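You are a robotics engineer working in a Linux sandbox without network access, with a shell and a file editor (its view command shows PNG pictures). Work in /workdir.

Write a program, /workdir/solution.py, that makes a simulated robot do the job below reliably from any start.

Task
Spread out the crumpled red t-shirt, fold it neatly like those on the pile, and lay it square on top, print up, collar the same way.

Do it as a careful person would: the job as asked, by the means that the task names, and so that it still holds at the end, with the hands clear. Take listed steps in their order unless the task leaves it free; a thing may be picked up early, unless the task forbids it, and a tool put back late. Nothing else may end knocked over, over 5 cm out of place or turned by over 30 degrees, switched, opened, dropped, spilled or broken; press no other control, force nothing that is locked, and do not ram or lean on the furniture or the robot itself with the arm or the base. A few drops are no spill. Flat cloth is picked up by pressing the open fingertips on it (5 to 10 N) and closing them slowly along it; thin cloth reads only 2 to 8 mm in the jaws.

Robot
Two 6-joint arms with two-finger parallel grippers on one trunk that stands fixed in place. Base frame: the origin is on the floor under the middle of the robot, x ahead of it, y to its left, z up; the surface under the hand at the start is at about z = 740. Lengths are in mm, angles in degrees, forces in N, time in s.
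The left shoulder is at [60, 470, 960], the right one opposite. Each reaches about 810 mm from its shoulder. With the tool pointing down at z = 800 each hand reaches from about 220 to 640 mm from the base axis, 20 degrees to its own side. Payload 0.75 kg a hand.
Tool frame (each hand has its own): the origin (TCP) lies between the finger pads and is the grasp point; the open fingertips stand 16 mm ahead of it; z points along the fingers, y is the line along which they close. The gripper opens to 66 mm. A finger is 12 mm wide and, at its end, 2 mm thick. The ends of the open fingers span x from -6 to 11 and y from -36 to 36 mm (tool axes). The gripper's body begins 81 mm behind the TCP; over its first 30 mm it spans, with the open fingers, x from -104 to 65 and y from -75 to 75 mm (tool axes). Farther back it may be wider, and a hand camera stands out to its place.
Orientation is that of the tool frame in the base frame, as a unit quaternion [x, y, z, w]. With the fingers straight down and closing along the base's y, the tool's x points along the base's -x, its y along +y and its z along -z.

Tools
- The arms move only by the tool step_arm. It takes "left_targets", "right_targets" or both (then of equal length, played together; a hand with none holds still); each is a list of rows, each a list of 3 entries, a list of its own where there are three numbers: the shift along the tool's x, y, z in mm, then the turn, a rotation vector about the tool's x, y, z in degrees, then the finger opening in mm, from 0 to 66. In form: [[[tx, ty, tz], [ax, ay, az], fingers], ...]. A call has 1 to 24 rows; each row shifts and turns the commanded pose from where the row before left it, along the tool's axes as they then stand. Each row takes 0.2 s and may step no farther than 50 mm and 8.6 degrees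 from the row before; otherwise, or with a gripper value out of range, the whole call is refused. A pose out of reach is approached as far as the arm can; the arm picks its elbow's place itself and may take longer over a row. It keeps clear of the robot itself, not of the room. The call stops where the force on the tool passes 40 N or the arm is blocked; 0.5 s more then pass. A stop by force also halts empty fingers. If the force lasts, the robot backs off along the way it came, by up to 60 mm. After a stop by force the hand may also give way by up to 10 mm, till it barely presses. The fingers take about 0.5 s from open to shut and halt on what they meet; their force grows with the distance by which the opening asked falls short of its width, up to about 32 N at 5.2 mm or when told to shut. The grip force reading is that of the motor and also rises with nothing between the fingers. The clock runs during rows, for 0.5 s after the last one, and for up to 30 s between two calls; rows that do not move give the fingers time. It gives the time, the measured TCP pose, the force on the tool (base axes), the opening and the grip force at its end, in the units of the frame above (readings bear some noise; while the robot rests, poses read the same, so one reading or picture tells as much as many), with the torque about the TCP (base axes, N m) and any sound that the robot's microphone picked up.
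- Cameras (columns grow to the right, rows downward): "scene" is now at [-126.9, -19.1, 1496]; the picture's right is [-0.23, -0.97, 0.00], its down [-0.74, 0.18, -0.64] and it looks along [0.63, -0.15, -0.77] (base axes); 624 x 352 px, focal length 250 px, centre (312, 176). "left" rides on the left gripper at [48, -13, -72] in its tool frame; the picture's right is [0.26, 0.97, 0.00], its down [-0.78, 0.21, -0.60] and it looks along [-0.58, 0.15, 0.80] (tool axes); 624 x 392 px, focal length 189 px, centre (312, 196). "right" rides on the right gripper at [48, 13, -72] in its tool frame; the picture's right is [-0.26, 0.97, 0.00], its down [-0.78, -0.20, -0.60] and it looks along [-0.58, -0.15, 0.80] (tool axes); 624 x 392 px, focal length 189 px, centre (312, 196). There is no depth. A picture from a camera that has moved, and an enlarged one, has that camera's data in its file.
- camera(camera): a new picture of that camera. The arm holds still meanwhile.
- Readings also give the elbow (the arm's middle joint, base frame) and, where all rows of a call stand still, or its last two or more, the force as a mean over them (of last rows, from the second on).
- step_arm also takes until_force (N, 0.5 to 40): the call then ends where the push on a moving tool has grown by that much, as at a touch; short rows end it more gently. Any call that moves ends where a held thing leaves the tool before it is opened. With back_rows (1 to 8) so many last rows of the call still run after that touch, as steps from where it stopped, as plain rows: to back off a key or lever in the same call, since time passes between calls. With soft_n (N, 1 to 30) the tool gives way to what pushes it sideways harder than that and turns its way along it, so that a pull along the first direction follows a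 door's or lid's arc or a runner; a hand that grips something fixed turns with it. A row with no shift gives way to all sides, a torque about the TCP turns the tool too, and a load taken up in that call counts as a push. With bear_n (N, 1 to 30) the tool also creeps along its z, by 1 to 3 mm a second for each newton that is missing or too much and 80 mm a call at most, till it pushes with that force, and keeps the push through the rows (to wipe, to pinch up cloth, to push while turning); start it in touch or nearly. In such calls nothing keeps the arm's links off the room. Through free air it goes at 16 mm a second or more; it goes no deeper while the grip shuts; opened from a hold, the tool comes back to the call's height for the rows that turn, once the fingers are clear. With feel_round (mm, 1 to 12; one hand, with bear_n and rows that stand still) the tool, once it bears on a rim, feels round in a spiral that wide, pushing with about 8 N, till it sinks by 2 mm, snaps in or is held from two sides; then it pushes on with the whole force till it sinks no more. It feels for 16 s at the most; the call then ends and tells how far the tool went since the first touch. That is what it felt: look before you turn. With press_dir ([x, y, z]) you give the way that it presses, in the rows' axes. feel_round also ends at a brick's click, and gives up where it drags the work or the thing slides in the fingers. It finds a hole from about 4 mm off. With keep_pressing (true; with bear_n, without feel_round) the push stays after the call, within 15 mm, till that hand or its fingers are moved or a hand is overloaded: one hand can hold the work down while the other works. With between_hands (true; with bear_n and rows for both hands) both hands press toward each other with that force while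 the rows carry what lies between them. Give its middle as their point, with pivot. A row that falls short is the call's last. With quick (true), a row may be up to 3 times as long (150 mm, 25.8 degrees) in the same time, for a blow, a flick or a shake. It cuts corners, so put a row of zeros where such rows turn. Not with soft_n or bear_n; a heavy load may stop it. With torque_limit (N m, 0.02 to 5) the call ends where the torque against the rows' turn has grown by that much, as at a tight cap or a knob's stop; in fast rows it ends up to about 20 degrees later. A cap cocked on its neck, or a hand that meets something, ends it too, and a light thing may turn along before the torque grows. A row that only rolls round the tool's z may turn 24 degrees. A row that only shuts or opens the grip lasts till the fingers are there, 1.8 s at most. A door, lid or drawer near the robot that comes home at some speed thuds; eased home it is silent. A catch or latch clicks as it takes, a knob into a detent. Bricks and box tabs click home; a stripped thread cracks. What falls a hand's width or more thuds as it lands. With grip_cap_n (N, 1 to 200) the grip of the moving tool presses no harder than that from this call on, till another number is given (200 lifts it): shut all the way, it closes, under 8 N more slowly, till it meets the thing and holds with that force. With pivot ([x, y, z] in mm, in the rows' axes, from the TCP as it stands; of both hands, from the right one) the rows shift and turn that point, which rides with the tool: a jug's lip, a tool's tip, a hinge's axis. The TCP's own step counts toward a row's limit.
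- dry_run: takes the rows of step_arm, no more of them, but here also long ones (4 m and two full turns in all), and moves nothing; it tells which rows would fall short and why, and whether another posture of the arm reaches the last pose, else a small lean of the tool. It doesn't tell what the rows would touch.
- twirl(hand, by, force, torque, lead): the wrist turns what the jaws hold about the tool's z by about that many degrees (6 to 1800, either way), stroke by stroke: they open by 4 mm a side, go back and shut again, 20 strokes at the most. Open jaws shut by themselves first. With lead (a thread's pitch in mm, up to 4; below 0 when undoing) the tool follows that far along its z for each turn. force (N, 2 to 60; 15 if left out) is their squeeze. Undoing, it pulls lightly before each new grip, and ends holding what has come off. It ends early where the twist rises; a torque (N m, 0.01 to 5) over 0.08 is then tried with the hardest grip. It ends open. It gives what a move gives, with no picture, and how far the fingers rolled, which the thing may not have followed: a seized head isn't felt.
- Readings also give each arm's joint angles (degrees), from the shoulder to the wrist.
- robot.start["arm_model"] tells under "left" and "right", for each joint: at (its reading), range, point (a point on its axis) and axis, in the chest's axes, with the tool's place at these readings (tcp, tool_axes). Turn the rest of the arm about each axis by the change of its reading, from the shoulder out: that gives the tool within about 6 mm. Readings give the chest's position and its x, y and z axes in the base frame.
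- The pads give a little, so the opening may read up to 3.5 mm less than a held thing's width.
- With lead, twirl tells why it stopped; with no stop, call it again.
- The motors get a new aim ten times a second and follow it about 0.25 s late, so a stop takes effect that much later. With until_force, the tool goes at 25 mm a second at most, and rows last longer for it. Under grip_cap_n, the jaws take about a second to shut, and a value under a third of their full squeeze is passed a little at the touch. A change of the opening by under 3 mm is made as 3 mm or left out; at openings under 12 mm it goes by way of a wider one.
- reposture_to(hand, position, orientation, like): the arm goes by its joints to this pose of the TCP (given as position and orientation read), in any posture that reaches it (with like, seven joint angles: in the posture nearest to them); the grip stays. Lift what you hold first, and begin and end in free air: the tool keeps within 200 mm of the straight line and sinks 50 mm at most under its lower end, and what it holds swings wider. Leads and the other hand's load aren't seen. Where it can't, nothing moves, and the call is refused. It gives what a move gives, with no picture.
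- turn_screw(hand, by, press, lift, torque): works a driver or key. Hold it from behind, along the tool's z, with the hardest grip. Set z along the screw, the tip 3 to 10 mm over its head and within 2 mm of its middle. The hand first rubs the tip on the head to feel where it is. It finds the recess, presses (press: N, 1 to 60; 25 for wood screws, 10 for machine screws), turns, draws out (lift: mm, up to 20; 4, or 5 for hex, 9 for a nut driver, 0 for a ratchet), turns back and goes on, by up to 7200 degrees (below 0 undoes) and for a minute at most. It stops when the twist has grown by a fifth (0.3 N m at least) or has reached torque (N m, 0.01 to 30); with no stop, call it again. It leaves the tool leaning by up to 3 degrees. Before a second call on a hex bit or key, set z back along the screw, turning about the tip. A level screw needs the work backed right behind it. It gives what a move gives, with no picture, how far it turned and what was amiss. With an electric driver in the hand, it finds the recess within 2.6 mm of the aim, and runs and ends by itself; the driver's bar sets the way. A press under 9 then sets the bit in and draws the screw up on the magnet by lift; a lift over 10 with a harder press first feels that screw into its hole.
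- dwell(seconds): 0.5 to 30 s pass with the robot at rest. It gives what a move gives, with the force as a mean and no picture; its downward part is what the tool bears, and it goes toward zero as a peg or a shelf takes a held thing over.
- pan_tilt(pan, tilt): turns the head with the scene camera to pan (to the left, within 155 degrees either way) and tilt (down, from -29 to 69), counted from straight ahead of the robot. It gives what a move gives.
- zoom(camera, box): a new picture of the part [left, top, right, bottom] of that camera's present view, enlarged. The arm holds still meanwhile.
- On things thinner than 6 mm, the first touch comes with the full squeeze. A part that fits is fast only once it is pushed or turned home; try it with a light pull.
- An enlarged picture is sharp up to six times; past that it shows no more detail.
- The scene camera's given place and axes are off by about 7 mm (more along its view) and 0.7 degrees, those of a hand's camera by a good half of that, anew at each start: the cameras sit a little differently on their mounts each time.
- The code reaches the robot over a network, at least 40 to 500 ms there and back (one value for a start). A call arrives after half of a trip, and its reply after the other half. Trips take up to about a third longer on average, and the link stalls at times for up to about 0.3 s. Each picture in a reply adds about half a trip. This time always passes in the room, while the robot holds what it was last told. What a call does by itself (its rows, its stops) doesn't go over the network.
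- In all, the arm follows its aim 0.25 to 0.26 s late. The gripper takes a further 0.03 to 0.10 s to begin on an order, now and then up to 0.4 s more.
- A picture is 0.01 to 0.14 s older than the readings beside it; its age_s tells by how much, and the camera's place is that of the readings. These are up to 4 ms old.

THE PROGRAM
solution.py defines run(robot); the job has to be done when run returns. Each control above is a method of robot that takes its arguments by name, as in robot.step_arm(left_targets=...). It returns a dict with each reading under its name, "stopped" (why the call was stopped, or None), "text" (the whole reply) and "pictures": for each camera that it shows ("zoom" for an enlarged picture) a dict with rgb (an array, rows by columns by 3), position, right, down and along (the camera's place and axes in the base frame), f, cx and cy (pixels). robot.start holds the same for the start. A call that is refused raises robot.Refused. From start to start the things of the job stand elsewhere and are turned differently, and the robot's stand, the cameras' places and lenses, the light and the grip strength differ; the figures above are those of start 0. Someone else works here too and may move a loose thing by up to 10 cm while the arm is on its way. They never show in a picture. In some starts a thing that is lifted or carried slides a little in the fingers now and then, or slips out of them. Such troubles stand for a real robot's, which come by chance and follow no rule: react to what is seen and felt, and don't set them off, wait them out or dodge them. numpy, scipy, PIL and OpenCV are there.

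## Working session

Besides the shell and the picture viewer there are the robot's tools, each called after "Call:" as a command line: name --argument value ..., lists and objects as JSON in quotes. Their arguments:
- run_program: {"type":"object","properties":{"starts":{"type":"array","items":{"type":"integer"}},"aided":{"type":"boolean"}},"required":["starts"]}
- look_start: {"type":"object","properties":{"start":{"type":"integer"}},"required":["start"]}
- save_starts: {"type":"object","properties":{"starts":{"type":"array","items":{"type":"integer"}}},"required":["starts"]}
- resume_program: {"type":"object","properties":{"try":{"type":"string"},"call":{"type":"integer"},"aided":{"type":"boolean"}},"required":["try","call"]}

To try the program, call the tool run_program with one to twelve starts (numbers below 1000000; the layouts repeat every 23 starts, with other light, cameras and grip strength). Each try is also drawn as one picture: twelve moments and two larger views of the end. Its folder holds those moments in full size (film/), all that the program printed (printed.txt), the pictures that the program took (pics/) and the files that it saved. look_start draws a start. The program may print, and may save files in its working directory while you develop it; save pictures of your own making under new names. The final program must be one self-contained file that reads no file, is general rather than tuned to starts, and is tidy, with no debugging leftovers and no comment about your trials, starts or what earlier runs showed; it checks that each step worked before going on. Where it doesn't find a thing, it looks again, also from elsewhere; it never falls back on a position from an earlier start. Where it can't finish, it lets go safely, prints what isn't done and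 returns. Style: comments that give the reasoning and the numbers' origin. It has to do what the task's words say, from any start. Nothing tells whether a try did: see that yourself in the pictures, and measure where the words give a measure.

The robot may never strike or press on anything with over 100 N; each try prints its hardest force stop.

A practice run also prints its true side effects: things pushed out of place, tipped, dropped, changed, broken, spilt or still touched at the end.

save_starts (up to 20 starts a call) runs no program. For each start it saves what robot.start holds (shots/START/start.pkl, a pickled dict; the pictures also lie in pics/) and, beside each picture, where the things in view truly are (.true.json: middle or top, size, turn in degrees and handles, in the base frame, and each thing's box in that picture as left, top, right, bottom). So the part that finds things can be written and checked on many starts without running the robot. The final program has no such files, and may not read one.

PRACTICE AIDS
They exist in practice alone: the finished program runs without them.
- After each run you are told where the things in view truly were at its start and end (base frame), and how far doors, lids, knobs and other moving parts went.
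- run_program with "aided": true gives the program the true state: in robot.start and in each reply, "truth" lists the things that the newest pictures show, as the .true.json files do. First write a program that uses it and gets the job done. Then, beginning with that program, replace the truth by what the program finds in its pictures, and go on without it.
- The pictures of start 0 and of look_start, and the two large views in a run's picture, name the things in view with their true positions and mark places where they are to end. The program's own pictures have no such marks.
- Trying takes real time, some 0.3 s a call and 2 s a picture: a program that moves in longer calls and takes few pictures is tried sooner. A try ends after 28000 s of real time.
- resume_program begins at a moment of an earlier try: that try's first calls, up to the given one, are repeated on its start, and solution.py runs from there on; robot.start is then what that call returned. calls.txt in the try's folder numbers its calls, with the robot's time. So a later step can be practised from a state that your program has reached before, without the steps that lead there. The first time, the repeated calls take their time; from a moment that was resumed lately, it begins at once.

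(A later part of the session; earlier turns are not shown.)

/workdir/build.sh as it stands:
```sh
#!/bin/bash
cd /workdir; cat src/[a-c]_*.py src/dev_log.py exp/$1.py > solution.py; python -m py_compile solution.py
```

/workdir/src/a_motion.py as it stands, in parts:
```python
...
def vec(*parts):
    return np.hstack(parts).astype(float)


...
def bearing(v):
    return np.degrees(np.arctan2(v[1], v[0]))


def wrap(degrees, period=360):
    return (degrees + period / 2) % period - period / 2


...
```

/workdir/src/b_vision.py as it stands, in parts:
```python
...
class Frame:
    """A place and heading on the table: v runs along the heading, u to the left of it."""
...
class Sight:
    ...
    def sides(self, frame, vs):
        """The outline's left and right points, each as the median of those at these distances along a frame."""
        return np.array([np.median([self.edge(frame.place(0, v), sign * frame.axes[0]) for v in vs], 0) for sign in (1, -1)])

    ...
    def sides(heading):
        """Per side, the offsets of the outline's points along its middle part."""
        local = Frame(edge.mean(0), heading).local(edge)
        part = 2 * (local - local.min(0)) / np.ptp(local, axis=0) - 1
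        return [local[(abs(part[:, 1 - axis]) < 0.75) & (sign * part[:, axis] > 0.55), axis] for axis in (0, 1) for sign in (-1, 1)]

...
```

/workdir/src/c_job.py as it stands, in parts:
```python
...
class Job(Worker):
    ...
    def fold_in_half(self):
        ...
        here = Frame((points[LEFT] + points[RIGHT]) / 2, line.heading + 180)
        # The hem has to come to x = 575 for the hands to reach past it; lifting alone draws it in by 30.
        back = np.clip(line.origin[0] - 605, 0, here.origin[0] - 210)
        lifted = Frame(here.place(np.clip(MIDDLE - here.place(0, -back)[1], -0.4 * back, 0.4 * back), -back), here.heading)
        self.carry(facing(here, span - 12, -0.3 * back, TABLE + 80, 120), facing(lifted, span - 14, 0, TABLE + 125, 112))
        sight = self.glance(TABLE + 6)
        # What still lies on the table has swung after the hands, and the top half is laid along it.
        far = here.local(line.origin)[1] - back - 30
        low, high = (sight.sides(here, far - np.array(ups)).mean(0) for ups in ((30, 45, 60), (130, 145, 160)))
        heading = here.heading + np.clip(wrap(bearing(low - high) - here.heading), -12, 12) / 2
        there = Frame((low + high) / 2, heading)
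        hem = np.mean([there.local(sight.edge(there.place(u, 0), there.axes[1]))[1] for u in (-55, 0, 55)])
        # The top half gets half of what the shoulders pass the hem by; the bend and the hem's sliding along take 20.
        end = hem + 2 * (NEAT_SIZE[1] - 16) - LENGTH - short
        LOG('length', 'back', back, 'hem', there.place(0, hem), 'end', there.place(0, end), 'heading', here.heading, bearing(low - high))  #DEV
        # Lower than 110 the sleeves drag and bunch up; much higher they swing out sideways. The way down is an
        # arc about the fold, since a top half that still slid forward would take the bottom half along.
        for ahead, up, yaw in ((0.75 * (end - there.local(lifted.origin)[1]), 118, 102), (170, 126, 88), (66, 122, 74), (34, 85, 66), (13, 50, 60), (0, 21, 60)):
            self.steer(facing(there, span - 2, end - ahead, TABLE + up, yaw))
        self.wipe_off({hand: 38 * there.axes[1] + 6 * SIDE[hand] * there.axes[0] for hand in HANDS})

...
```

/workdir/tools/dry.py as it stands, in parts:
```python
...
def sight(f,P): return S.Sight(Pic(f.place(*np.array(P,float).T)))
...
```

```bash
cd /workdir && python - <<'E'
p='src/c_job.py'; s=open(p).read()
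old=s[s.index("        low, high = (sight.sides(here, far - np.array(ups))"):s.index("        hem = np.mean([there.local")]
new="""        middle = sight.sides(here, far - vec(60, 75, 90)).mean(0)
        there = Frame(middle, here.heading + np.clip(wrap(bearing(middle - lifted.origin) - here.heading), -8, 8))
"""
s=s.replace(old,new).replace("'heading', here.heading, bearing(low - high))","'heading', here.heading, there.heading)")
open(p,'w').write(s)
E
./build.sh full && python tools/kin.py 2>&1 | tail -15
```

```text
88 t=130.1 real=0 step_arm press_and_shut<pinch | l [599, 106, 729] F[0, 0, 8] gap 2.3/30 | r [614, -15, 741] F[0, 0, 8] gap 2.3/30
89 t=133.0 real=0 step_arm carry<lay_on_pile | l [511, 93, 987] F[0, 0, 0] gap 2.3/30 | r [524, -22, 987] F[0, 0, 0] gap 2.3/30
90 t= real=0 zoom zoom<lay_on_pile
pile at [ 349. -222.] 12
91 t=136.5 real=0 step_arm carry<steer | l [229, -189, 987] F[0, 0, 0] gap 2.3/30 | r [252, -300, 987] F[0, 0, 0] gap 2.3/30
92 t=137.6 real=0 step_arm carry<steer | l [236, -187, 947] F[0, 0, 0] gap 2.3/30 | r [260, -299, 947] F[0, 0, 0] gap 2.3/30
93 t=138.9 real=0 step_arm carry<steer | l [302, -171, 903] F[0, 0, 0] gap 2.3/30 | r [327, -287, 903] F[0, 0, 0] gap 2.3/30
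94 t=140.2 real=0 step_arm carry<steer | l [357, -158, 852] F[0, 0, 0] gap 2.3/30 | r [382, -277, 852] F[0, 0, 0] gap 2.3/30
95 t=141.3 real=0 step_arm carry<steer | l [366, -156, 816] F[0, 0, 0] gap 2.3/30 | r [391, -275, 816] F[0, 0, 0] gap 2.3/30
at [array([61., 29., 14.]), array([-61.,  29.,  14.])] end 29.387601302006146
96 t=143.0 real=0 step_arm wipe_off<lay_on_pile | l [359, -124, 856] F[0, 0, 0] gap 24.0/0 | r [397, -307, 856] F[0, 0, 0] gap 24.0/0
97 t=146.9 real=0 step_arm step_aside<wipe_off | l [300, 470, 980] F[0, 0, 0] gap 40.0/0 | r [300, -470, 980] F[0, 0, 0] gap 40.0/0
98 t= real=0 zoom zoom<search
on pile [ 7. 11.] 4.5 [191. 207.] out 4.264659970396835
```

Call:
run_program --starts '[20,0]' --aided true

```text
start 20: the program ran to its end; ended at 201 s after 136 calls; force stops 0; side effects: tee pile was pushed out of place; picture: runs/044_start20/film.png
truly, at the start (base frame, mm): small red t-shirt middle [487.0, 174.0, 753.0], its own corners (two of the hem, then the upper outer ends) [[558.0, 296.0, 757.0], [411.0, 184.0, 741.0], [666.0, 167.0, 744.0], [507.0, 129.0, 756.0]], the middle of its top edge [508.0, 141.0, 750.0], 34% lying open; folded green t-shirt middle [470.0, -281.0, 792.0], turned -90.0 degrees; folded cream t-shirt middle [478.0, -275.0, 771.0], turned -89.0 degrees; folded green t-shirt middle [470.0, -283.0, 750.0], turned -91.0 degrees
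truly, at the end (base frame, mm): small red t-shirt middle [436.0, -254.0, 815.0], its own corners (two of the hem, then the upper outer ends) [[493.0, -205.0, 811.0], [477.0, -285.0, 812.0], [440.0, -243.0, 807.0], [490.0, -287.0, 818.0]], the middle of its top edge [551.0, -225.0, 804.0], 28% lying open; folded green t-shirt middle [439.0, -219.0, 792.0], turned -65.0 degrees; folded cream t-shirt middle [440.0, -220.0, 771.0], turned -65.0 degrees; folded green t-shirt middle [437.0, -224.0, 750.0], turned -67.0 degrees
lay_on_pile: a move ended early: out of reach
finish: a move ended early: out of reach
finish: a move ended early: out of reach
Not done: the job could not be finished.

start 0: the program ran to its end; ended at 228 s after 132 calls; force stops 0; side effects: none; picture: runs/044_start0/film.png
truly, at the start (base frame, mm): small red t-shirt middle [394.0, 42.0, 753.0], its own corners (two of the hem, then the upper outer ends) [[438.0, 176.0, 757.0], [318.0, 35.0, 741.0], [571.0, 74.0, 744.0], [424.0, 3.0, 756.0]], the middle of its top edge [422.0, 15.0, 750.0], 35% lying open; folded green t-shirt middle [370.0, -381.0, 792.0], turned -90.0 degrees; folded cream t-shirt middle [378.0, -375.0, 771.0], turned -89.0 degrees; folded green t-shirt middle [370.0, -383.0, 750.0], turned -91.0 degrees
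truly, at the end (base frame, mm): small red t-shirt middle [336.0, -346.0, 809.0], its own corners (two of the hem, then the upper outer ends) [[414.0, -327.0, 813.0], [297.0, -323.0, 804.0], [307.0, -450.0, 803.0], [374.0, -271.0, 779.0]], the middle of its top edge [479.0, -327.0, 803.0], 32% lying open; folded green t-shirt middle [373.0, -393.0, 792.0], turned -87.0 degrees; folded cream t-shirt middle [381.0, -384.0, 771.0], turned -87.0 degrees; folded green t-shirt middle [376.0, -381.0, 750.0], turned -89.0 degrees; low laundry basket middle [640.0, 470.0, 777.0], turned -87.0 degrees
Not done: the shirt does not lie square on the pile.
```

```bash
cd /workdir; for r in 044_start20 044_start0; do d=$(ls -d runs/${r}*); grep -v "truth\|^[0-9]* t=\|chain\|widths" $d/log.txt | cut -c1-250; done
```

```text
calibrated 4 [ 0.63 -0.    0.51] {'left': array([4., 0., 0.]), 'right': array([-5., -0.,  0.])}
pile at [ 465. -287.] 2
pile [ 464.83327632 -287.34583859] 1.7453641891479492 near 278.0
pile at [ 465. -287.] 2
pile at [ 468. -336.] 4
spread None area 0.34 print 0.0
span 396.6621161751501 sag 44.987507377149996 slack 13.60604395179473
span 408.9075557317654 sag 39.74931062597943 slack 10.30392761130295
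spread {'left': array([333.,  53.]), 'right': array([ 529., -150.])} area 0.66 print 0.0
spread {'left': array([310., 155.]), 'right': array([ 304., -124.])} area 1.01 print 0.0
line [697.  21.] -179.5 shown [441. 319. 319. 237.] amiss [-0.6  0.5 -0.9 -0.9]
line [696.  22.] -179.3 shown [439. 319. 319. 237.] amiss [ 0.   0.7 -1.3 -0.7]
fold at -76.0 203.00000000000006 more -10.0
fold at -74.38610967265099 87.61389032734904 more -10.0
strip [680.   8.] -179.3 length 430.0 top 91.0 all 157.0
hem left 156.91589313169212 44.429476817017104
strip [680.   7.] -179.3 length 430.0 top 92.0 all 126.0
hem right 126.33890500009511 23.66388655194422
strip [684.   6.] -179.3 length 434.0 top 90.0 all 92.0
hem left 90.80733087595942 83.20133770643055
hem right 75.20468027458215 83.09109364779438
strip [684.   6.] -179.3 length 434.0 top 90.0 all 92.0
demand the sides are not folded in neatly True
length back 79.22963324601983 hem [570.55054729  -3.76875922] end [564.07037356  -3.32964363] heading 0.6522286355715607 -3.876603905427828
packet [484.  -3.] 3.2 [175. 207.] out 20.736704219377543 print 3524.0
demand the packet is not neat False
pile at [ 468. -336.] 4
pile at [ 440. -259.] 23
packet [484.  -2.] 2.7 [175. 206.] out 21.62243120575178 print 3524.0
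demand the packet is not neat False
tail 156.70356381049186 grip [5.37567716e+02 1.47610923e-01] span 117.2209098272192
pile at [ 442. -257.] 23
at [array([67., 47., 18.]), array([-53.,  51.,  16.])] end 47.555345715737786
    !! None ['left hand out of reach, approached as far as the arm can: row 3 (row 3: joint 6 at its end (1 is at the shoulder); short by 24.0 mm and 1.0 degrees)']
SETBACK lay_on_pile a move ended early: out of reach
    !! None ['left hand out of reach, approached as far as the arm can: row 2 (row 2: joint 6 at its end (1 is at the shoulder); short by 24.0 mm and 0.0 degrees)']
    !! None ['left hand out of reach, approached as far as the arm can: row 2 (row 2: joint 6 at its end (1 is at the shoulder); short by 23.0 mm and 0.0 degrees)']
on pile [ 9. -2.] -6.5 [193. 210.] out 7.682008867136545
    !! None ['right hand out of reach, approached as far as the arm can: row 14 (row 14: the arm would meet the other arm; short by 38.0 mm and 0.0 degrees)']
SETBACK finish a move ended early: out of reach
    !! stopped in row 2 (left hand): the arm was blocked (hand on the other arm); the commanded pose is now the measured one ['left hand out of reach, approached as far as the arm can: row 2 (row 2: the arm would meet the other arm; short by 23.0 mm 
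    !! None ['left hand out of reach, approached as far as the arm can: row 2 (row 2: joint 6 at its end (1 is at the shoulder); short by 12.0 mm and 1.0 degrees)']
on pile [ 11. -11.] -3.0 [195. 194.] out 5.13942353234178
    !! None ['right hand out of reach, approached as far as the arm can: row 3 (row 3: the arm would meet the other arm; short by 17.0 mm and 0.0 degrees)']
SETBACK finish a move ended early: out of reach
    !! None ['left hand out of reach, approached as far as the arm can: row 2 (row 2: joint 6 at its end (1 is at the shoulder); short by 12.0 mm and 1.0 degrees)']
    !! None ['left hand out of reach, approached as far as the arm can: row 2 (row 2: joint 6 at its end (1 is at the shoulder); short by 12.0 mm and 1.0 degrees)']
calibrated 4 [-0.39  0.25 -0.32] {'left': array([ 5., -2.,  0.]), 'right': array([-5.,  3.,  0.])}
pile at [ 358. -378.] 2
pile [ 357.62707111 -377.85264996] 1.5 near 222.0
pile at [ 358. -378.] 2
spread None area 0.34 print 0.0
span 423.0912409650137 sag 73.64119318676217 slack 34.180336273571264
span 453.85354361122785 sag 67.1730695623828 slack 26.51205490082296
spread {'left': array([392.,   1.]), 'right': array([ 516., -169.])} area 0.6 print 0.0
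spread {'left': array([272., 109.]), 'right': array([ 301., -162.])} area 0.94 print 0.0
line [661.  56.] -167.7 shown [428. 307. 304. 210.] amiss [-7.  12.3 -5.6 -5.3]
spread {'left': array([277., 167.]), 'right': array([ 281., -113.])} area 0.98 print 0.0
line [661.  43.] -177.8 shown [427. 317. 317. 214.] amiss [14.7  2.2 -4.3 -2.9]
line [661.  42.] -177.8 shown [427. 317. 317. 214.] amiss [14.7  2.2 -4.3 -3. ]
fold at -78.30494947219245 220.99999999999994 more -7.390101055615105
fold at -76.99848770073538 91.30646177145704 more -7.390101055615162
strip [650.  35.] -177.8 length 426.0 top 88.0 all 157.0
hem left 157.16363230113873 40.04287162142149
strip [646.  35.] -177.8 length 422.0 top 88.0 all 115.0
hem right 114.99876807397895 -1.4209805887995668
strip [652.  34.] -177.8 length 428.0 top 90.0 all 92.0
hem left 86.42185866440774 0.80159029369576
hem right 91.18646196075527 65.75760960452864
strip [652.  34.] -177.8 length 428.0 top 90.0 all 92.0
demand the sides are not folded in neatly True
length back 45.46208741295305 hem [568.34592921  23.23791276] end [579.34547975  23.33735117] heading 2.2286969951357776 0.5179526040248845
packet [494.  19.] 4.2 [183. 219.] out 4.442449209558447 print 3204.0
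demand the packet is not neat True
pile at [ 358. -378.] 2
pile at [ 363. -214.] 0
packet [494.  19.] 3.7 [183. 219.] out 4.991588165445023 print 3188.0
demand the packet is not neat True
tail 144.29089054369786 grip [528.49067751  20.94218151] span 124.74485694458923
pile at [ 363. -214.] 0
at [array([60., 30., 19.]), array([-61.,  33.,  18.])] end 28.936335815546784
on pile [ 25. -19.] -1.0 [196. 223.] out 23.4801038406097
pile at [ 360. -377.] 4
```

View /workdir/runs/044_start20/film.png

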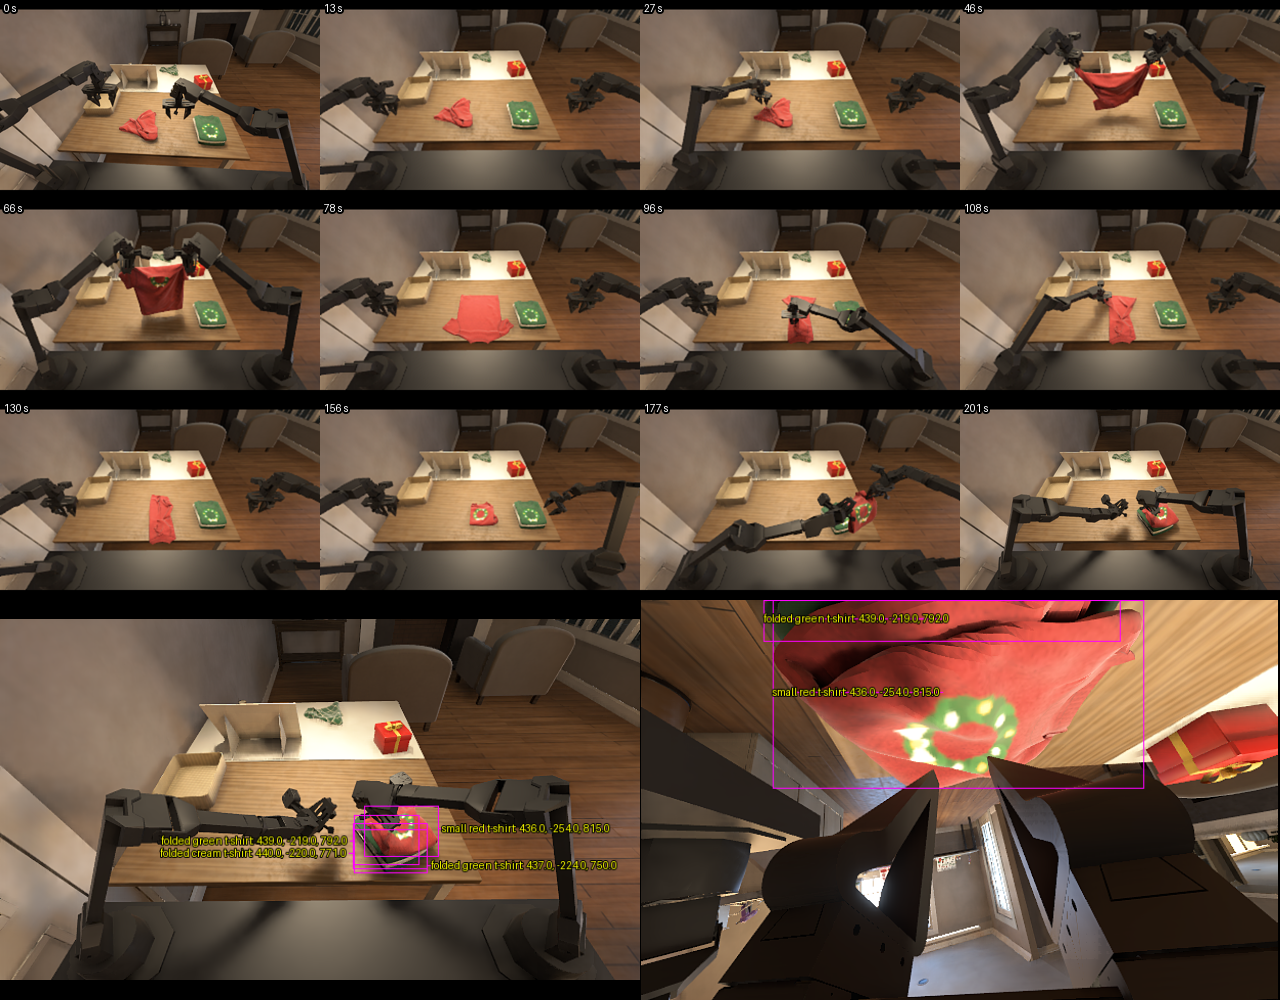

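View /workdir/runs/044_start0/film.png

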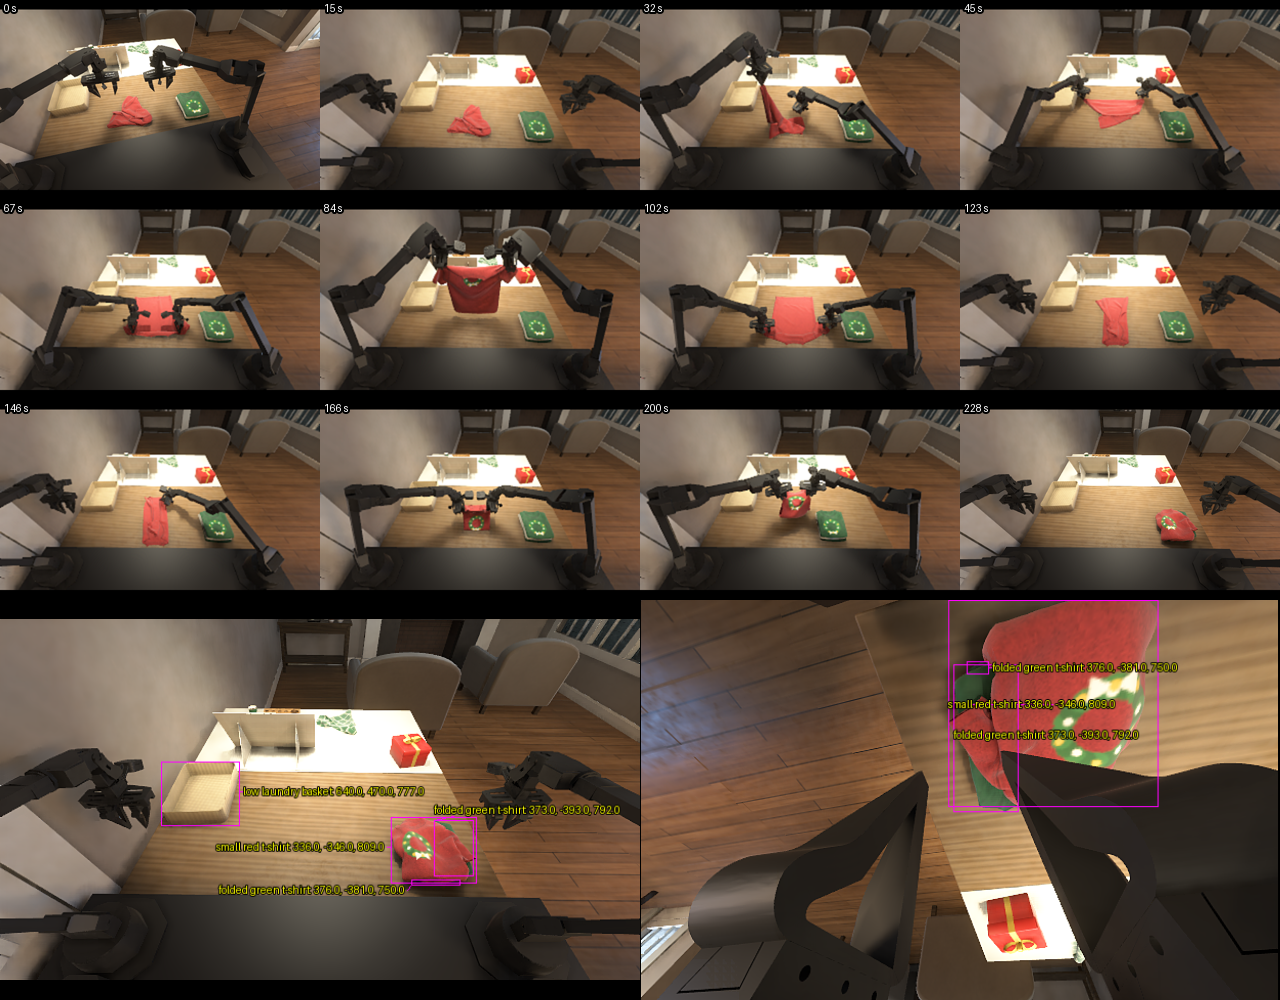

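```bash
cd /workdir && tail -75 runs/044_start0/log.txt | cut -c1-260; ls runs/044_start0/pics | tail -14; ls runs/044_start0/film
```

```text
101 t=167.5 real=11 step_arm carry<steer | l [508, 94, 861] F[-9, 7, 1] gap 2.3/32 | r [518, -46, 861] F[-10, -9, -1] gap 3.4/32
     truth [[554, 54, 766], [553, -18, 758], [491, 43, 756], [493, 93, 776]] neck [513, 26, 874] open 0.24 top 884.0 corners [[566, -55, 754], [555, 116, 756], [379, 105, 755], [379, -67, 760]]
102 t=168.6 real=9 step_arm carry<steer | l [540, 92, 825] F[-10, 7, 1] gap 2.3/32 | r [551, -46, 826] F[-14, -10, 0] gap 3.4/32
     truth [[555, 50, 761], [554, -18, 759], [492, 43, 750], [502, 90, 766]] neck [551, 27, 838] open 0.24 top 849.0 corners [[567, -58, 752], [556, 118, 753], [383, 104, 760], [389, -66, 769]]
103 t=169.8 real=8 step_arm carry<steer | l [561, 92, 790] F[-10, 7, 2] gap 2.3/32 | r [572, -47, 789] F[-15, -10, 3] gap 3.4/32
     truth [[556, 50, 757], [560, -12, 754], [493, 43, 750], [508, 88, 764]] neck [574, 26, 802] open 0.25 top 814.0 corners [[571, -71, 777], [556, 122, 749], [389, 105, 755], [393, -66, 759]]
104 t=170.7 real=7 step_arm carry<steer | l [574, 93, 762] F[-11, 6, 4] gap 2.3/32 | r [589, -45, 766] F[2, 3, 3] gap 3.4/32
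     truth [[560, 49, 754], [567, -8, 747], [499, 42, 750], [515, 87, 763]] neck [589, 30, 780] open 0.25 top 792.0 corners [[586, -67, 752], [573, 110, 746], [393, 100, 758], [404, -71, 761]]
105 t=172.4 real=11 step_arm wipe_off<fold_in_half | l [617, 101, 796] F[-14, 8, 1] gap 24.2/0 | r [624, -57, 768] F[1, 2, -5] gap 24.4/0
     truth [[553, 48, 756], [559, -5, 749], [491, 41, 750], [506, 87, 765]] neck [610, 34, 742] open 0.28 top 778.0 corners [[621, -52, 748], [589, 116, 744], [385, 99, 754], [397, -73, 759]]
106 t=175.9 real=5 step_arm step_aside<wipe_off | l [298, 470, 976] F[8, 0, 1] gap 40.3/0 | r [308, -469, 978] F[7, 0, 2] gap 40.4/0
     truth [[553, 48, 756], [559, -5, 749], [491, 41, 750], [506, 87, 765]] neck [610, 34, 742] open 0.28 top 778.0 corners [[621, -52, 748], [589, 116, 744], [385, 99, 754], [397, -73, 759]]
107 t= real=1 zoom zoom<search
     truth [[553, 48, 756], [559, -5, 749], [491, 41, 750], [506, 87, 765]] neck [610, 34, 742] open 0.28 top 778.0 corners [[621, -52, 748], [589, 116, 744], [385, 99, 754], [397, -73, 759]]
packet [494.  19.] 4.2 [183. 219.] out 4.442449209558447 print 3204.0
demand the packet is not neat True
108 t= real=1 zoom zoom<search
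     truth [[553, 48, 756], [559, -5, 749], [491, 41, 750], [506, 87, 765]] neck [610, 34, 742] open 0.28 top 778.0 corners [[621, -52, 748], [589, 116, 744], [385, 99, 754], [397, -73, 759]]
pile at [ 358. -378.] 2
109 t=180.6 real=3 step_arm move_pile<lay_on_pile | r [369, -497, 781] F[1, -1, 3] gap 66.0/0
     truth [[553, 48, 756], [559, -5, 749], [491, 41, 750], [506, 87, 765]] neck [610, 34, 742] open 0.28 top 778.0 corners [[621, -52, 748], [589, 116, 744], [385, 99, 754], [397, -73, 759]]
110 t=184.7 real=6 step_arm move_pile<lay_on_pile | r [365, -334, 760] F[6, 1, -6] gap 66.0/0
     truth [[553, 48, 756], [559, -5, 749], [491, 41, 750], [506, 87, 765]] neck [610, 34, 742] open 0.28 top 778.0 corners [[621, -52, 748], [589, 116, 744], [385, 99, 754], [397, -73, 759]]
111 t=188.9 real=3 step_arm move_pile<lay_on_pile | r [303, -470, 976] F[-1, 0, -5] gap 40.0/0
     truth [[553, 48, 756], [559, -5, 749], [491, 41, 750], [506, 87, 765]] neck [610, 34, 742] open 0.28 top 778.0 corners [[621, -52, 748], [589, 116, 744], [385, 99, 754], [397, -73, 759]]
112 t= real=1 zoom zoom<search
     truth [[553, 48, 756], [559, -5, 749], [491, 41, 750], [506, 87, 765]] neck [610, 34, 742] open 0.28 top 778.0 corners [[621, -52, 748], [589, 116, 744], [385, 99, 754], [397, -73, 759]]
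pile at [ 363. -214.] 0
113 t= real=1 zoom zoom<search
     truth [[553, 48, 756], [559, -5, 749], [491, 41, 750], [506, 87, 765]] neck [610, 34, 742] open 0.28 top 778.0 corners [[621, -52, 748], [589, 116, 744], [385, 99, 754], [397, -73, 759]]
packet [494.  19.] 3.7 [183. 219.] out 4.991588165445023 print 3188.0
demand the packet is not neat True
tail 144.29089054369786 grip [528.49067751  20.94218151] span 124.74485694458923
114 t=192.9 real=2 step_arm pinch<lay_on_pile | l [521, 95, 807] F[-3, 4, 3] gap 66.0/0 | r [538, -53, 807] F[-5, -4, 3] gap 66.0/0
     truth [[553, 48, 756], [559, -5, 749], [491, 41, 750], [506, 87, 765]] neck [610, 34, 742] open 0.28 top 778.0 corners [[621, -52, 748], [589, 116, 744], [385, 99, 754], [397, -73, 759]]
115 t= real=1 zoom zoom<glance
     truth [[553, 48, 756], [559, -5, 749], [491, 41, 750], [506, 87, 765]] neck [610, 34, 742] open 0.28 top 778.0 corners [[621, -52, 748], [589, 116, 744], [385, 99, 754], [397, -73, 759]]
116 t=194.4 real=2 step_arm press_and_shut<pinch | l [520, 93, 764] F[-3, 4, 3] gap 66.0/0 | r [539, -52, 761] F[-8, -7, 4] gap 66.0/0
     truth [[552, 48, 755], [559, -5, 749], [491, 41, 750], [506, 86, 764]] neck [610, 34, 742] open 0.28 top 776.0 corners [[621, -52, 748], [590, 116, 744], [385, 99, 754], [397, -73, 759]]
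117 t=195.3 real=5 step_arm press_and_shut<pinch | l [521, 92, 758] F[-6, 6, 9] gap 66.0/0 | r [539, -51, 754] F[-12, -11, 8] gap 66.0/0
     truth [[552, 48, 755], [559, -5, 748], [491, 41, 750], [506, 86, 763]] neck [610, 34, 742] open 0.28 top 775.0 corners [[621, -52, 748], [590, 116, 744], [385, 99, 754], [397, -73, 759]]
118 t=197.1 real=18 step_arm press_and_shut<pinch | l [523, 78, 752] F[-7, 6, 11] gap 7.6/28 | r [543, -38, 751] F[-8, -7, 10] gap 4.4/32
     truth [[555, 55, 754], [561, -1, 748], [496, 47, 748], [511, 85, 756]] neck [610, 38, 742] open 0.27 top 779.0 corners [[618, -46, 758], [588, 123, 752], [391, 104, 758], [411, -75, 753]]
119 t=200.1 real=35 step_arm carry<lay_on_pile | l [430, 77, 967] F[1, -2, -5] gap 7.2/26 | r [446, -46, 967] F[0, 2, -5] gap 4.3/32
     truth [[465, 56, 943], [475, 71, 742], [437, -46, 850], [417, 83, 972]] neck [510, 30, 932] open 0.2 top 992.0 corners [[523, -52, 964], [493, 118, 957], [322, 110, 914], [402, -68, 947]]
120 t= real=4 zoom zoom<lay_on_pile
     truth [[464, 56, 944], [473, 72, 741], [436, -47, 850], [416, 83, 972]] neck [509, 30, 932] open 0.2 top 993.0 corners [[523, -53, 964], [493, 119, 957], [323, 110, 913], [402, -68, 947]]
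pile at [ 363. -214.] 0
121 t=203.2 real=25 step_arm carry<steer | l [249, -151, 1006] F[-3, 15, -5] gap 7.2/26 | r [259, -272, 1007] F[4, 6, 2] gap 4.3/32
     truth [[286, -176, 983], [299, -150, 804], [256, -279, 888], [238, -144, 1008]] neck [329, -202, 971] open 0.2 top 1029.0 corners [[337, -285, 1004], [316, -113, 994], [150, -112, 943], [230, -304, 905]]
122 t=204.5 real=9 step_arm carry<steer | l [252, -157, 954] F[0, -3, 3] gap 7.2/26 | r [264, -278, 952] F[-1, 3, 4] gap 4.3/32
     truth [[289, -180, 930], [298, -150, 804], [258, -281, 832], [242, -149, 957]] neck [332, -207, 917] open 0.19 top 977.0 corners [[340, -290, 950], [320, -118, 943], [156, -114, 892], [235, -309, 850]]
123 t=205.8 real=9 step_arm carry<steer | l [321, -150, 898] F[-6, 14, -1] gap 7.2/27 | r [329, -278, 900] F[-5, 0, 0] gap 4.3/32
     truth [[357, -174, 874], [298, -150, 804], [281, -277, 803], [310, -142, 901]] neck [395, -206, 862] open 0.23 top 922.0 corners [[395, -297, 893], [389, -114, 886], [217, -109, 845], [221, -283, 811]]
124 t=207.3 real=15 step_arm carry<steer | l [377, -150, 852] F[-7, 14, 1] gap 7.2/27 | r [390, -277, 852] F[-6, -1, 1] gap 4.3/32
     truth [[413, -174, 831], [301, -150, 804], [302, -274, 803], [367, -142, 856]] neck [451, -202, 813] open 0.27 top 877.0 corners [[445, -112, 840], [268, -104, 848], [240, -283, 828], [456, -288, 838]]
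125 t=208.6 real=10 step_arm carry<steer | l [388, -151, 821] F[-8, 16, 4] gap 7.2/27 | r [401, -277, 820] F[-1, 1, 4] gap 4.3/31
     truth [[419, -179, 812], [301, -150, 804], [306, -274, 803], [377, -144, 824]] neck [460, -200, 804] open 0.28 top 861.0 corners [[456, -115, 818], [283, -104, 846], [243, -279, 820], [460, -286, 805]]
at [array([60., 30., 19.]), array([-61.,  33.,  18.])] end 28.936335815546784
126 t=210.8 real=24 step_arm wipe_off<lay_on_pile | l [389, -113, 829] F[6, -14, -4] gap 25.0/0 | r [396, -314, 845] F[-1, 0, -5] gap 24.2/0
     truth [[419, -157, 813], [301, -145, 804], [305, -270, 803], [378, -99, 816]] neck [472, -178, 804] open 0.31 top 843.0 corners [[464, -267, 806], [455, -90, 787], [267, -85, 830], [243, -265, 817]]
127 t=214.8 real=26 step_arm step_aside<wipe_off | l [293, 468, 973] F[4, 0, -4] gap 39.7/0 | r [303, -470, 975] F[1, 1, -4] gap 40.3/0
     truth [[419, -157, 813], [301, -145, 804], [305, -270, 803], [378, -99, 815]] neck [472, -178, 804] open 0.31 top 843.0 corners [[464, -105, 786], [267, -85, 830], [243, -265, 817], [464, -267, 806]]
128 t= real=1 zoom zoom<search
     truth [[419, -157, 813], [301, -145, 804], [305, -270, 803], [378, -99, 815]] neck [472, -178, 804] open 0.31 top 843.0 corners [[464, -105, 786], [267, -85, 830], [243, -265, 817], [464, -267, 806]]
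on pile [ 25. -19.] -1.0 [196. 223.] out 23.4801038406097
129 t=219.0 real=10 step_arm move_pile<finish | r [372, -94, 784] F[2, 3, 2] gap 66.0/0
     truth [[418, -155, 813], [301, -144, 804], [305, -270, 803], [378, -99, 786]] neck [480, -168, 805] open 0.32 top 845.0 corners [[489, -123, 785], [263, -82, 793], [243, -262, 820], [465, -256, 809]]
130 t=223.2 real=126 step_arm move_pile<finish | r [360, -263, 761] F[-4, -5, 0] gap 66.0/0
     truth [[414, -327, 813], [297, -323, 804], [307, -450, 803], [374, -273, 779]] neck [479, -328, 803] open 0.31 top 847.0 corners [[463, -416, 806], [480, -292, 769], [260, -261, 782], [242, -438, 813]]
131 t=227.3 real=31 step_arm move_pile<finish | r [303, -471, 976] F[1, 1, -5] gap 40.0/0
     truth [[414, -327, 813], [297, -323, 804], [307, -450, 803], [374, -271, 779]] neck [479, -327, 803] open 0.32 top 847.0 corners [[463, -416, 806], [465, -280, 759], [259, -261, 780], [242, -438, 814]]
132 t= real=1 zoom zoom<search
     truth [[414, -327, 813], [297, -323, 804], [307, -450, 803], [374, -271, 779]] neck [479, -327, 803] open 0.32 top 847.0 corners [[463, -416, 806], [465, -280, 759], [259, -261, 780], [242, -438, 814]]
pile at [ 360. -377.] 4
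133_zoom.json
133_zoom.png
138_zoom.json
138_zoom.png
139_zoom.json
139_zoom.png
141_zoom.json
141_zoom.png
147_zoom.json
147_zoom.png
156_zoom.json
156_zoom.png
161_zoom.json
161_zoom.png
00_0s.png
01_15s.png
02_32s.png
03_45s.png
04_67s.png
05_84s.png
06_102s.png
07_123s.png
08_146s.png
09_166s.png
10_200s.png
11_228s.png
```

```bash
cd /workdir && cat tools/see.py; cat tools/multi.py; ls runs/044_start20/pics | tail -14
```

```text
# usage: see.py cols k RUN:PIC ... [box=x0,x1,y0,y1] [z=..]
import sys; sys.path.insert(0,'/workdir/tools'); from vis import *
A=[a for a in sys.argv[3:] if '=' not in a]; O=dict(a.split('=') for a in sys.argv[3:] if '=' in a)
x0,x1,y0,y1=eval(O.get('box','200,740,-280,330'))
save('a',grid([Canvas(pic(a),z=float(O.get('z',746)),label=a,k=float(sys.argv[2]),x0=x0,x1=x1,y0=y0,y1=y1).im for a in A],int(sys.argv[1])))
import sys; sys.path.insert(0,'/workdir/tools')
from lib import *
# usage: multi.py cols scale RUN:from[:to] ...
ims=[]
for a in sys.argv[3:]:
    r,lo,hi=(a.split(':')+['999'])[:3]
    for f in sorted(glob.glob(f'/workdir/runs/{r}*/pics/*.png')):
        n=int(os.path.basename(f).split('_')[0])
        if int(lo)<=n<=int(hi) and n>0:
            im=cv2.imread(f)[...,::-1].copy(); cv2.putText(im,f'{r}:{n}',(4,20),0,0.7,(255,255,0),2); ims.append(im)
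save('a',grid(ims,int(sys.argv[1]),float(sys.argv[2]))); print(len(ims))
122_zoom.json
122_zoom.png
127_zoom.json
127_zoom.png
128_zoom.json
128_zoom.png
131_zoom.json
131_zoom.png
137_zoom.json
137_zoom.png
151_zoom.json
151_zoom.png
157_zoom.json
157_zoom.png
```

```bash
cd /workdir && python tools/multi.py 3 0.68 044_start0:125
```

```text
8
```

View /workdir/view/a.png

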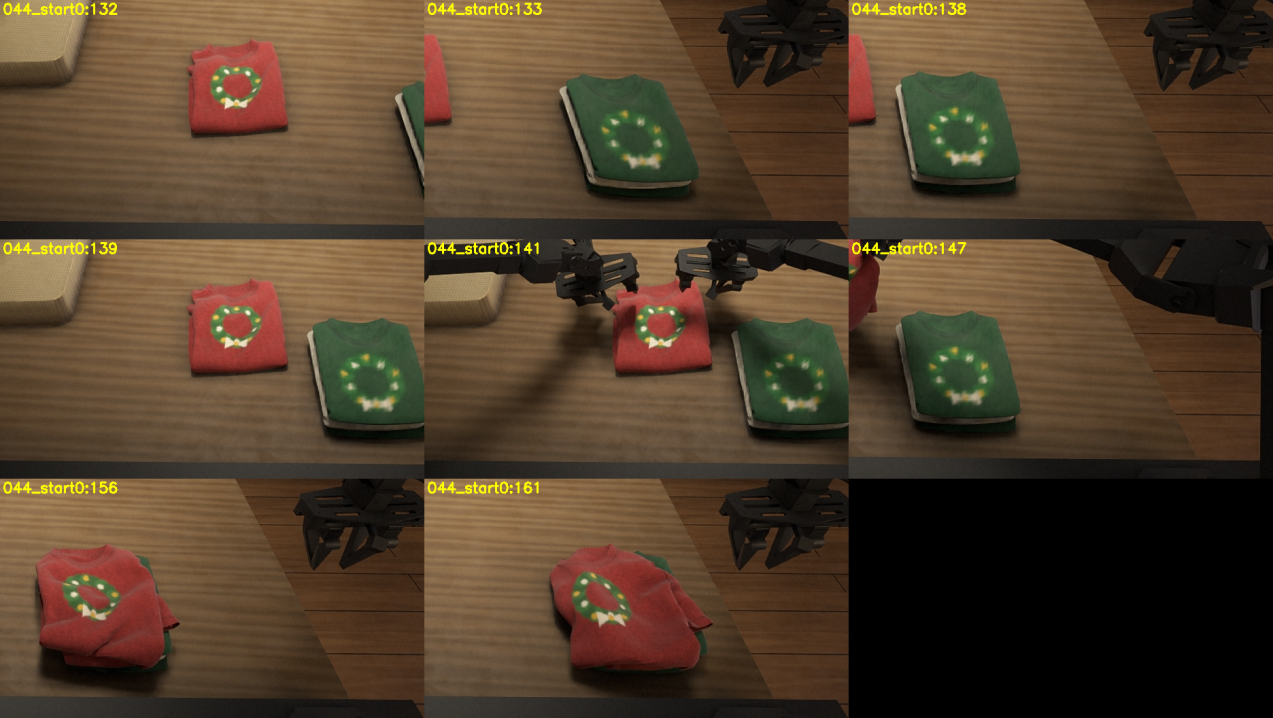

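```bash
cd /workdir && for r in 043_start7 043_start16 044_start20 044_start0; do echo == $r; d=runs/$r; grep "widths" $d/log.txt | tail -1; grep "^packet\|^tail" $d/log.txt | tail -2; awk '/^tail/{f=1} f' $d/log.txt | grep -A1 "press_and_shut\|carry<lay_on" | grep -v "^--" | cut -c1-135 ; done
```

```text
== 043_start7
   widths [(20, -81, 54), (75, -86, 95), (130, -87, 97), (185, -87, 84), (240, -88, 84), (295, -87, 87), (350, -87, 88), (405, -84, 84)]
packet [500. -40.] 5.3 [194. 216.] out 4.236255632917164 print 3740.0
tail 142.28424913729873 grip [534.29886822 -36.50960565] span 136.3296549291834
107 t=189.2 real=4 step_arm press_and_shut<pinch | l [527, 39, 761] F[-7, 9, 4] gap 65.9/0 | r [545, -109, 766] F[2, 1, 3] gap 65.9/0
     truth [[567, -7, 752], [543, -57, 756], [519, -21, 745], [532, -89, 765]] neck [613, -13, 742] open 0.28 top 775.0 corners [[615, 
108 t=190.3 real=18 step_arm press_and_shut<pinch | l [527, 38, 754] F[-8, 9, 5] gap 65.9/0 | r [544, -109, 757] F[2, 0, 2] gap 65.9/0
     truth [[567, -7, 753], [543, -57, 755], [519, -21, 745], [532, -90, 760]] neck [613, -13, 742] open 0.28 top 773.0 corners [[616, 
109 t=191.2 real=18 step_arm press_and_shut<pinch | l [529, 36, 754] F[-12, 12, 11] gap 65.9/1 | r [545, -108, 754] F[-3, -3, 12] gap 6
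     truth [[567, -8, 753], [543, -57, 754], [519, -21, 745], [533, -90, 758]] neck [614, -14, 742] open 0.28 top 773.0 corners [[616, 
110 t=193.1 real=53 step_arm press_and_shut<pinch | l [529, 20, 747] F[-6, 4, 9] gap 8.6/31 | r [546, -98, 750] F[-6, -3, 11] gap 5.0/3
     truth [[570, -18, 754], [546, -62, 752], [520, -27, 745], [535, -96, 746]] neck [616, -22, 742] open 0.25 top 781.0 corners [[617,
111 t=196.1 real=66 step_arm carry<lay_on_pile | l [438, 21, 960] F[1, -2, -5] gap 8.3/31 | r [451, -110, 964] F[0, 0, -5] gap 5.0/31
     truth [[482, -13, 937], [455, -76, 941], [434, -28, 939], [441, -105, 958]] neck [515, -33, 926] open 0.21 top 993.0 corners [[520
== 043_start16
   widths [(20, -70, 88), (75, -71, 93), (130, -76, 94), (185, -79, 89), (240, -80, 84), (295, -89, 83), (350, -90, 86), (405, -57, 56)]
packet [535. -20.] 12.7 [181. 224.] out 5.737971271388346 print 3056.0
tail 133.66396527157164 grip [555.79541909 -15.76181324] span 122.95977527843814
145 t=224.1 real=6 step_arm press_and_shut<pinch | l [531, 54, 762] F[-8, 10, 3] gap 65.7/0 | r [581, -85, 762] F[-1, 0, 2] gap 65.9/0
     truth [[567, 11, 752], [594, -30, 747], [541, -8, 750], [582, -37, 753]] neck [647, 7, 742] open 0.29 top 777.0 corners [[659, -78
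146 t=224.8 real=12 step_arm press_and_shut<pinch | l [532, 54, 753] F[-8, 7, 4] gap 65.7/0 | r [581, -84, 756] F[-9, -6, 10] gap 65.9/
     truth [[567, 11, 752], [594, -30, 747], [541, -8, 750], [582, -37, 752]] neck [647, 7, 742] open 0.29 top 776.0 corners [[658, -78
147 t=225.6 real=13 step_arm press_and_shut<pinch | l [535, 51, 752] F[-8, 8, 11] gap 65.3/0 | r [581, -84, 756] F[-13, -8, 10] gap 65.
     truth [[568, 11, 752], [594, -30, 747], [541, -8, 751], [582, -37, 752]] neck [647, 6, 742] open 0.29 top 776.0 corners [[658, -78
148 t=226.9 real=37 step_arm press_and_shut<pinch | l [538, 43, 742] F[-7, 8, 7] gap 16.8/2 | r [586, -76, 754] F[-5, -5, 11] gap 8.0/1
     truth [[577, 0, 749], [602, -35, 747], [550, -17, 747], [590, -45, 752]] neck [653, -2, 742] open 0.27 top 777.0 corners [[656, -9
149 t=227.7 real=20 step_arm press_and_shut<pinch | l [537, 39, 744] F[1, -1, 7] gap 6.7/24 | r [586, -76, 754] F[-5, -4, 10] gap 8.0/1
     truth [[576, 0, 750], [602, -35, 748], [550, -16, 746], [590, -45, 752]] neck [651, 0, 742] open 0.26 top 780.0 corners [[657, -94
150 t=230.5 real=37 step_arm carry<lay_on_pile | l [446, 25, 951] F[0, -1, -6] gap 6.3/22 | r [487, -93, 952] F[0, 0, -6] gap 7.3/12
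     truth [[487, -15, 935], [511, -56, 925], [458, -32, 928], [497, -67, 935]] neck [534, -28, 901] open 0.2 top 987.0 corners [[557, 
== 044_start20
   widths [(20, -87, 58), (75, -91, 72), (130, -92, 91), (185, -92, 71), (240, -87, 72), (295, -86, 79), (350, -82, 87), (405, -79, 80)]
packet [484.  -2.] 2.7 [175. 206.] out 21.62243120575178 print 3524.0
tail 156.70356381049186 grip [5.37567716e+02 1.47610923e-01] span 117.2209098272192
108 t=168.1 real=3 step_arm press_and_shut<pinch | l [532, 66, 763] F[-9, 8, 3] gap 65.9/0 | r [547, -64, 760] F[-3, -2, 4] gap 65.9/0
     truth [[555, 14, 748], [513, -44, 749], [489, -8, 747], [524, -44, 756]] neck [592, 15, 742] open 0.26 top 779.0 corners [[572, -7
109 t=168.8 real=8 step_arm press_and_shut<pinch | l [532, 65, 754] F[-8, 7, 4] gap 65.9/0 | r [547, -64, 753] F[-4, -3, 4] gap 65.9/0
     truth [[555, 14, 748], [513, -44, 749], [489, -8, 747], [524, -43, 755]] neck [592, 15, 742] open 0.26 top 779.0 corners [[572, -7
110 t=169.6 real=7 step_arm press_and_shut<pinch | l [534, 63, 753] F[-13, 12, 12] gap 65.9/0 | r [548, -63, 752] F[-4, -4, 13] gap 65.
     truth [[555, 15, 748], [513, -44, 749], [489, -8, 747], [524, -43, 755]] neck [592, 15, 742] open 0.26 top 779.0 corners [[572, -7
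111 t=171.3 real=18 step_arm press_and_shut<pinch | l [538, 52, 746] F[-5, 5, 8] gap 6.3/12 | r [549, -53, 748] F[-8, -7, 8] gap 8.9/11
     truth [[560, 1, 749], [513, -49, 746], [491, -12, 745], [521, -51, 749]] neck [598, -1, 742] open 0.23 top 784.0 corners [[580, -6
112 t=174.1 real=20 step_arm carry<lay_on_pile | l [440, 52, 977] F[-1, 0, -6] gap 6.3/11 | r [454, -58, 982] F[1, 1, -5] gap 7.8/8
     truth [[466, -1, 957], [422, -55, 967], [406, -17, 934], [428, -56, 981]] neck [498, -6, 947] open 0.17 top 1015.0 corners [[486, 
== 044_start0
   widths [(20, -80, 88), (75, -83, 92), (130, -89, 92), (185, -90, 92), (240, -88, 89), (295, -86, 87), (350, -84, 85), (405, -80, 77)]
packet [494.  19.] 3.7 [183. 219.] out 4.991588165445023 print 3188.0
tail 144.29089054369786 grip [528.49067751  20.94218151] span 124.74485694458923
116 t=194.4 real=2 step_arm press_and_shut<pinch | l [520, 93, 764] F[-3, 4, 3] gap 66.0/0 | r [539, -52, 761] F[-8, -7, 4] gap 66.0/0
     truth [[552, 48, 755], [559, -5, 749], [491, 41, 750], [506, 86, 764]] neck [610, 34, 742] open 0.28 top 776.0 corners [[621, -52,
117 t=195.3 real=5 step_arm press_and_shut<pinch | l [521, 92, 758] F[-6, 6, 9] gap 66.0/0 | r [539, -51, 754] F[-12, -11, 8] gap 66.0/
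     truth [[552, 48, 755], [559, -5, 748], [491, 41, 750], [506, 86, 763]] neck [610, 34, 742] open 0.28 top 775.0 corners [[621, -52,
118 t=197.1 real=18 step_arm press_and_shut<pinch | l [523, 78, 752] F[-7, 6, 11] gap 7.6/28 | r [543, -38, 751] F[-8, -7, 10] gap 4.4/
     truth [[555, 55, 754], [561, -1, 748], [496, 47, 748], [511, 85, 756]] neck [610, 38, 742] open 0.27 top 779.0 corners [[618, -46,
119 t=200.1 real=35 step_arm carry<lay_on_pile | l [430, 77, 967] F[1, -2, -5] gap 7.2/26 | r [446, -46, 967] F[0, 2, -5] gap 4.3/32
     truth [[465, 56, 943], [475, 71, 742], [437, -46, 850], [417, 83, 972]] neck [510, 30, 932] open 0.2 top 992.0 corners [[523, -52,
```

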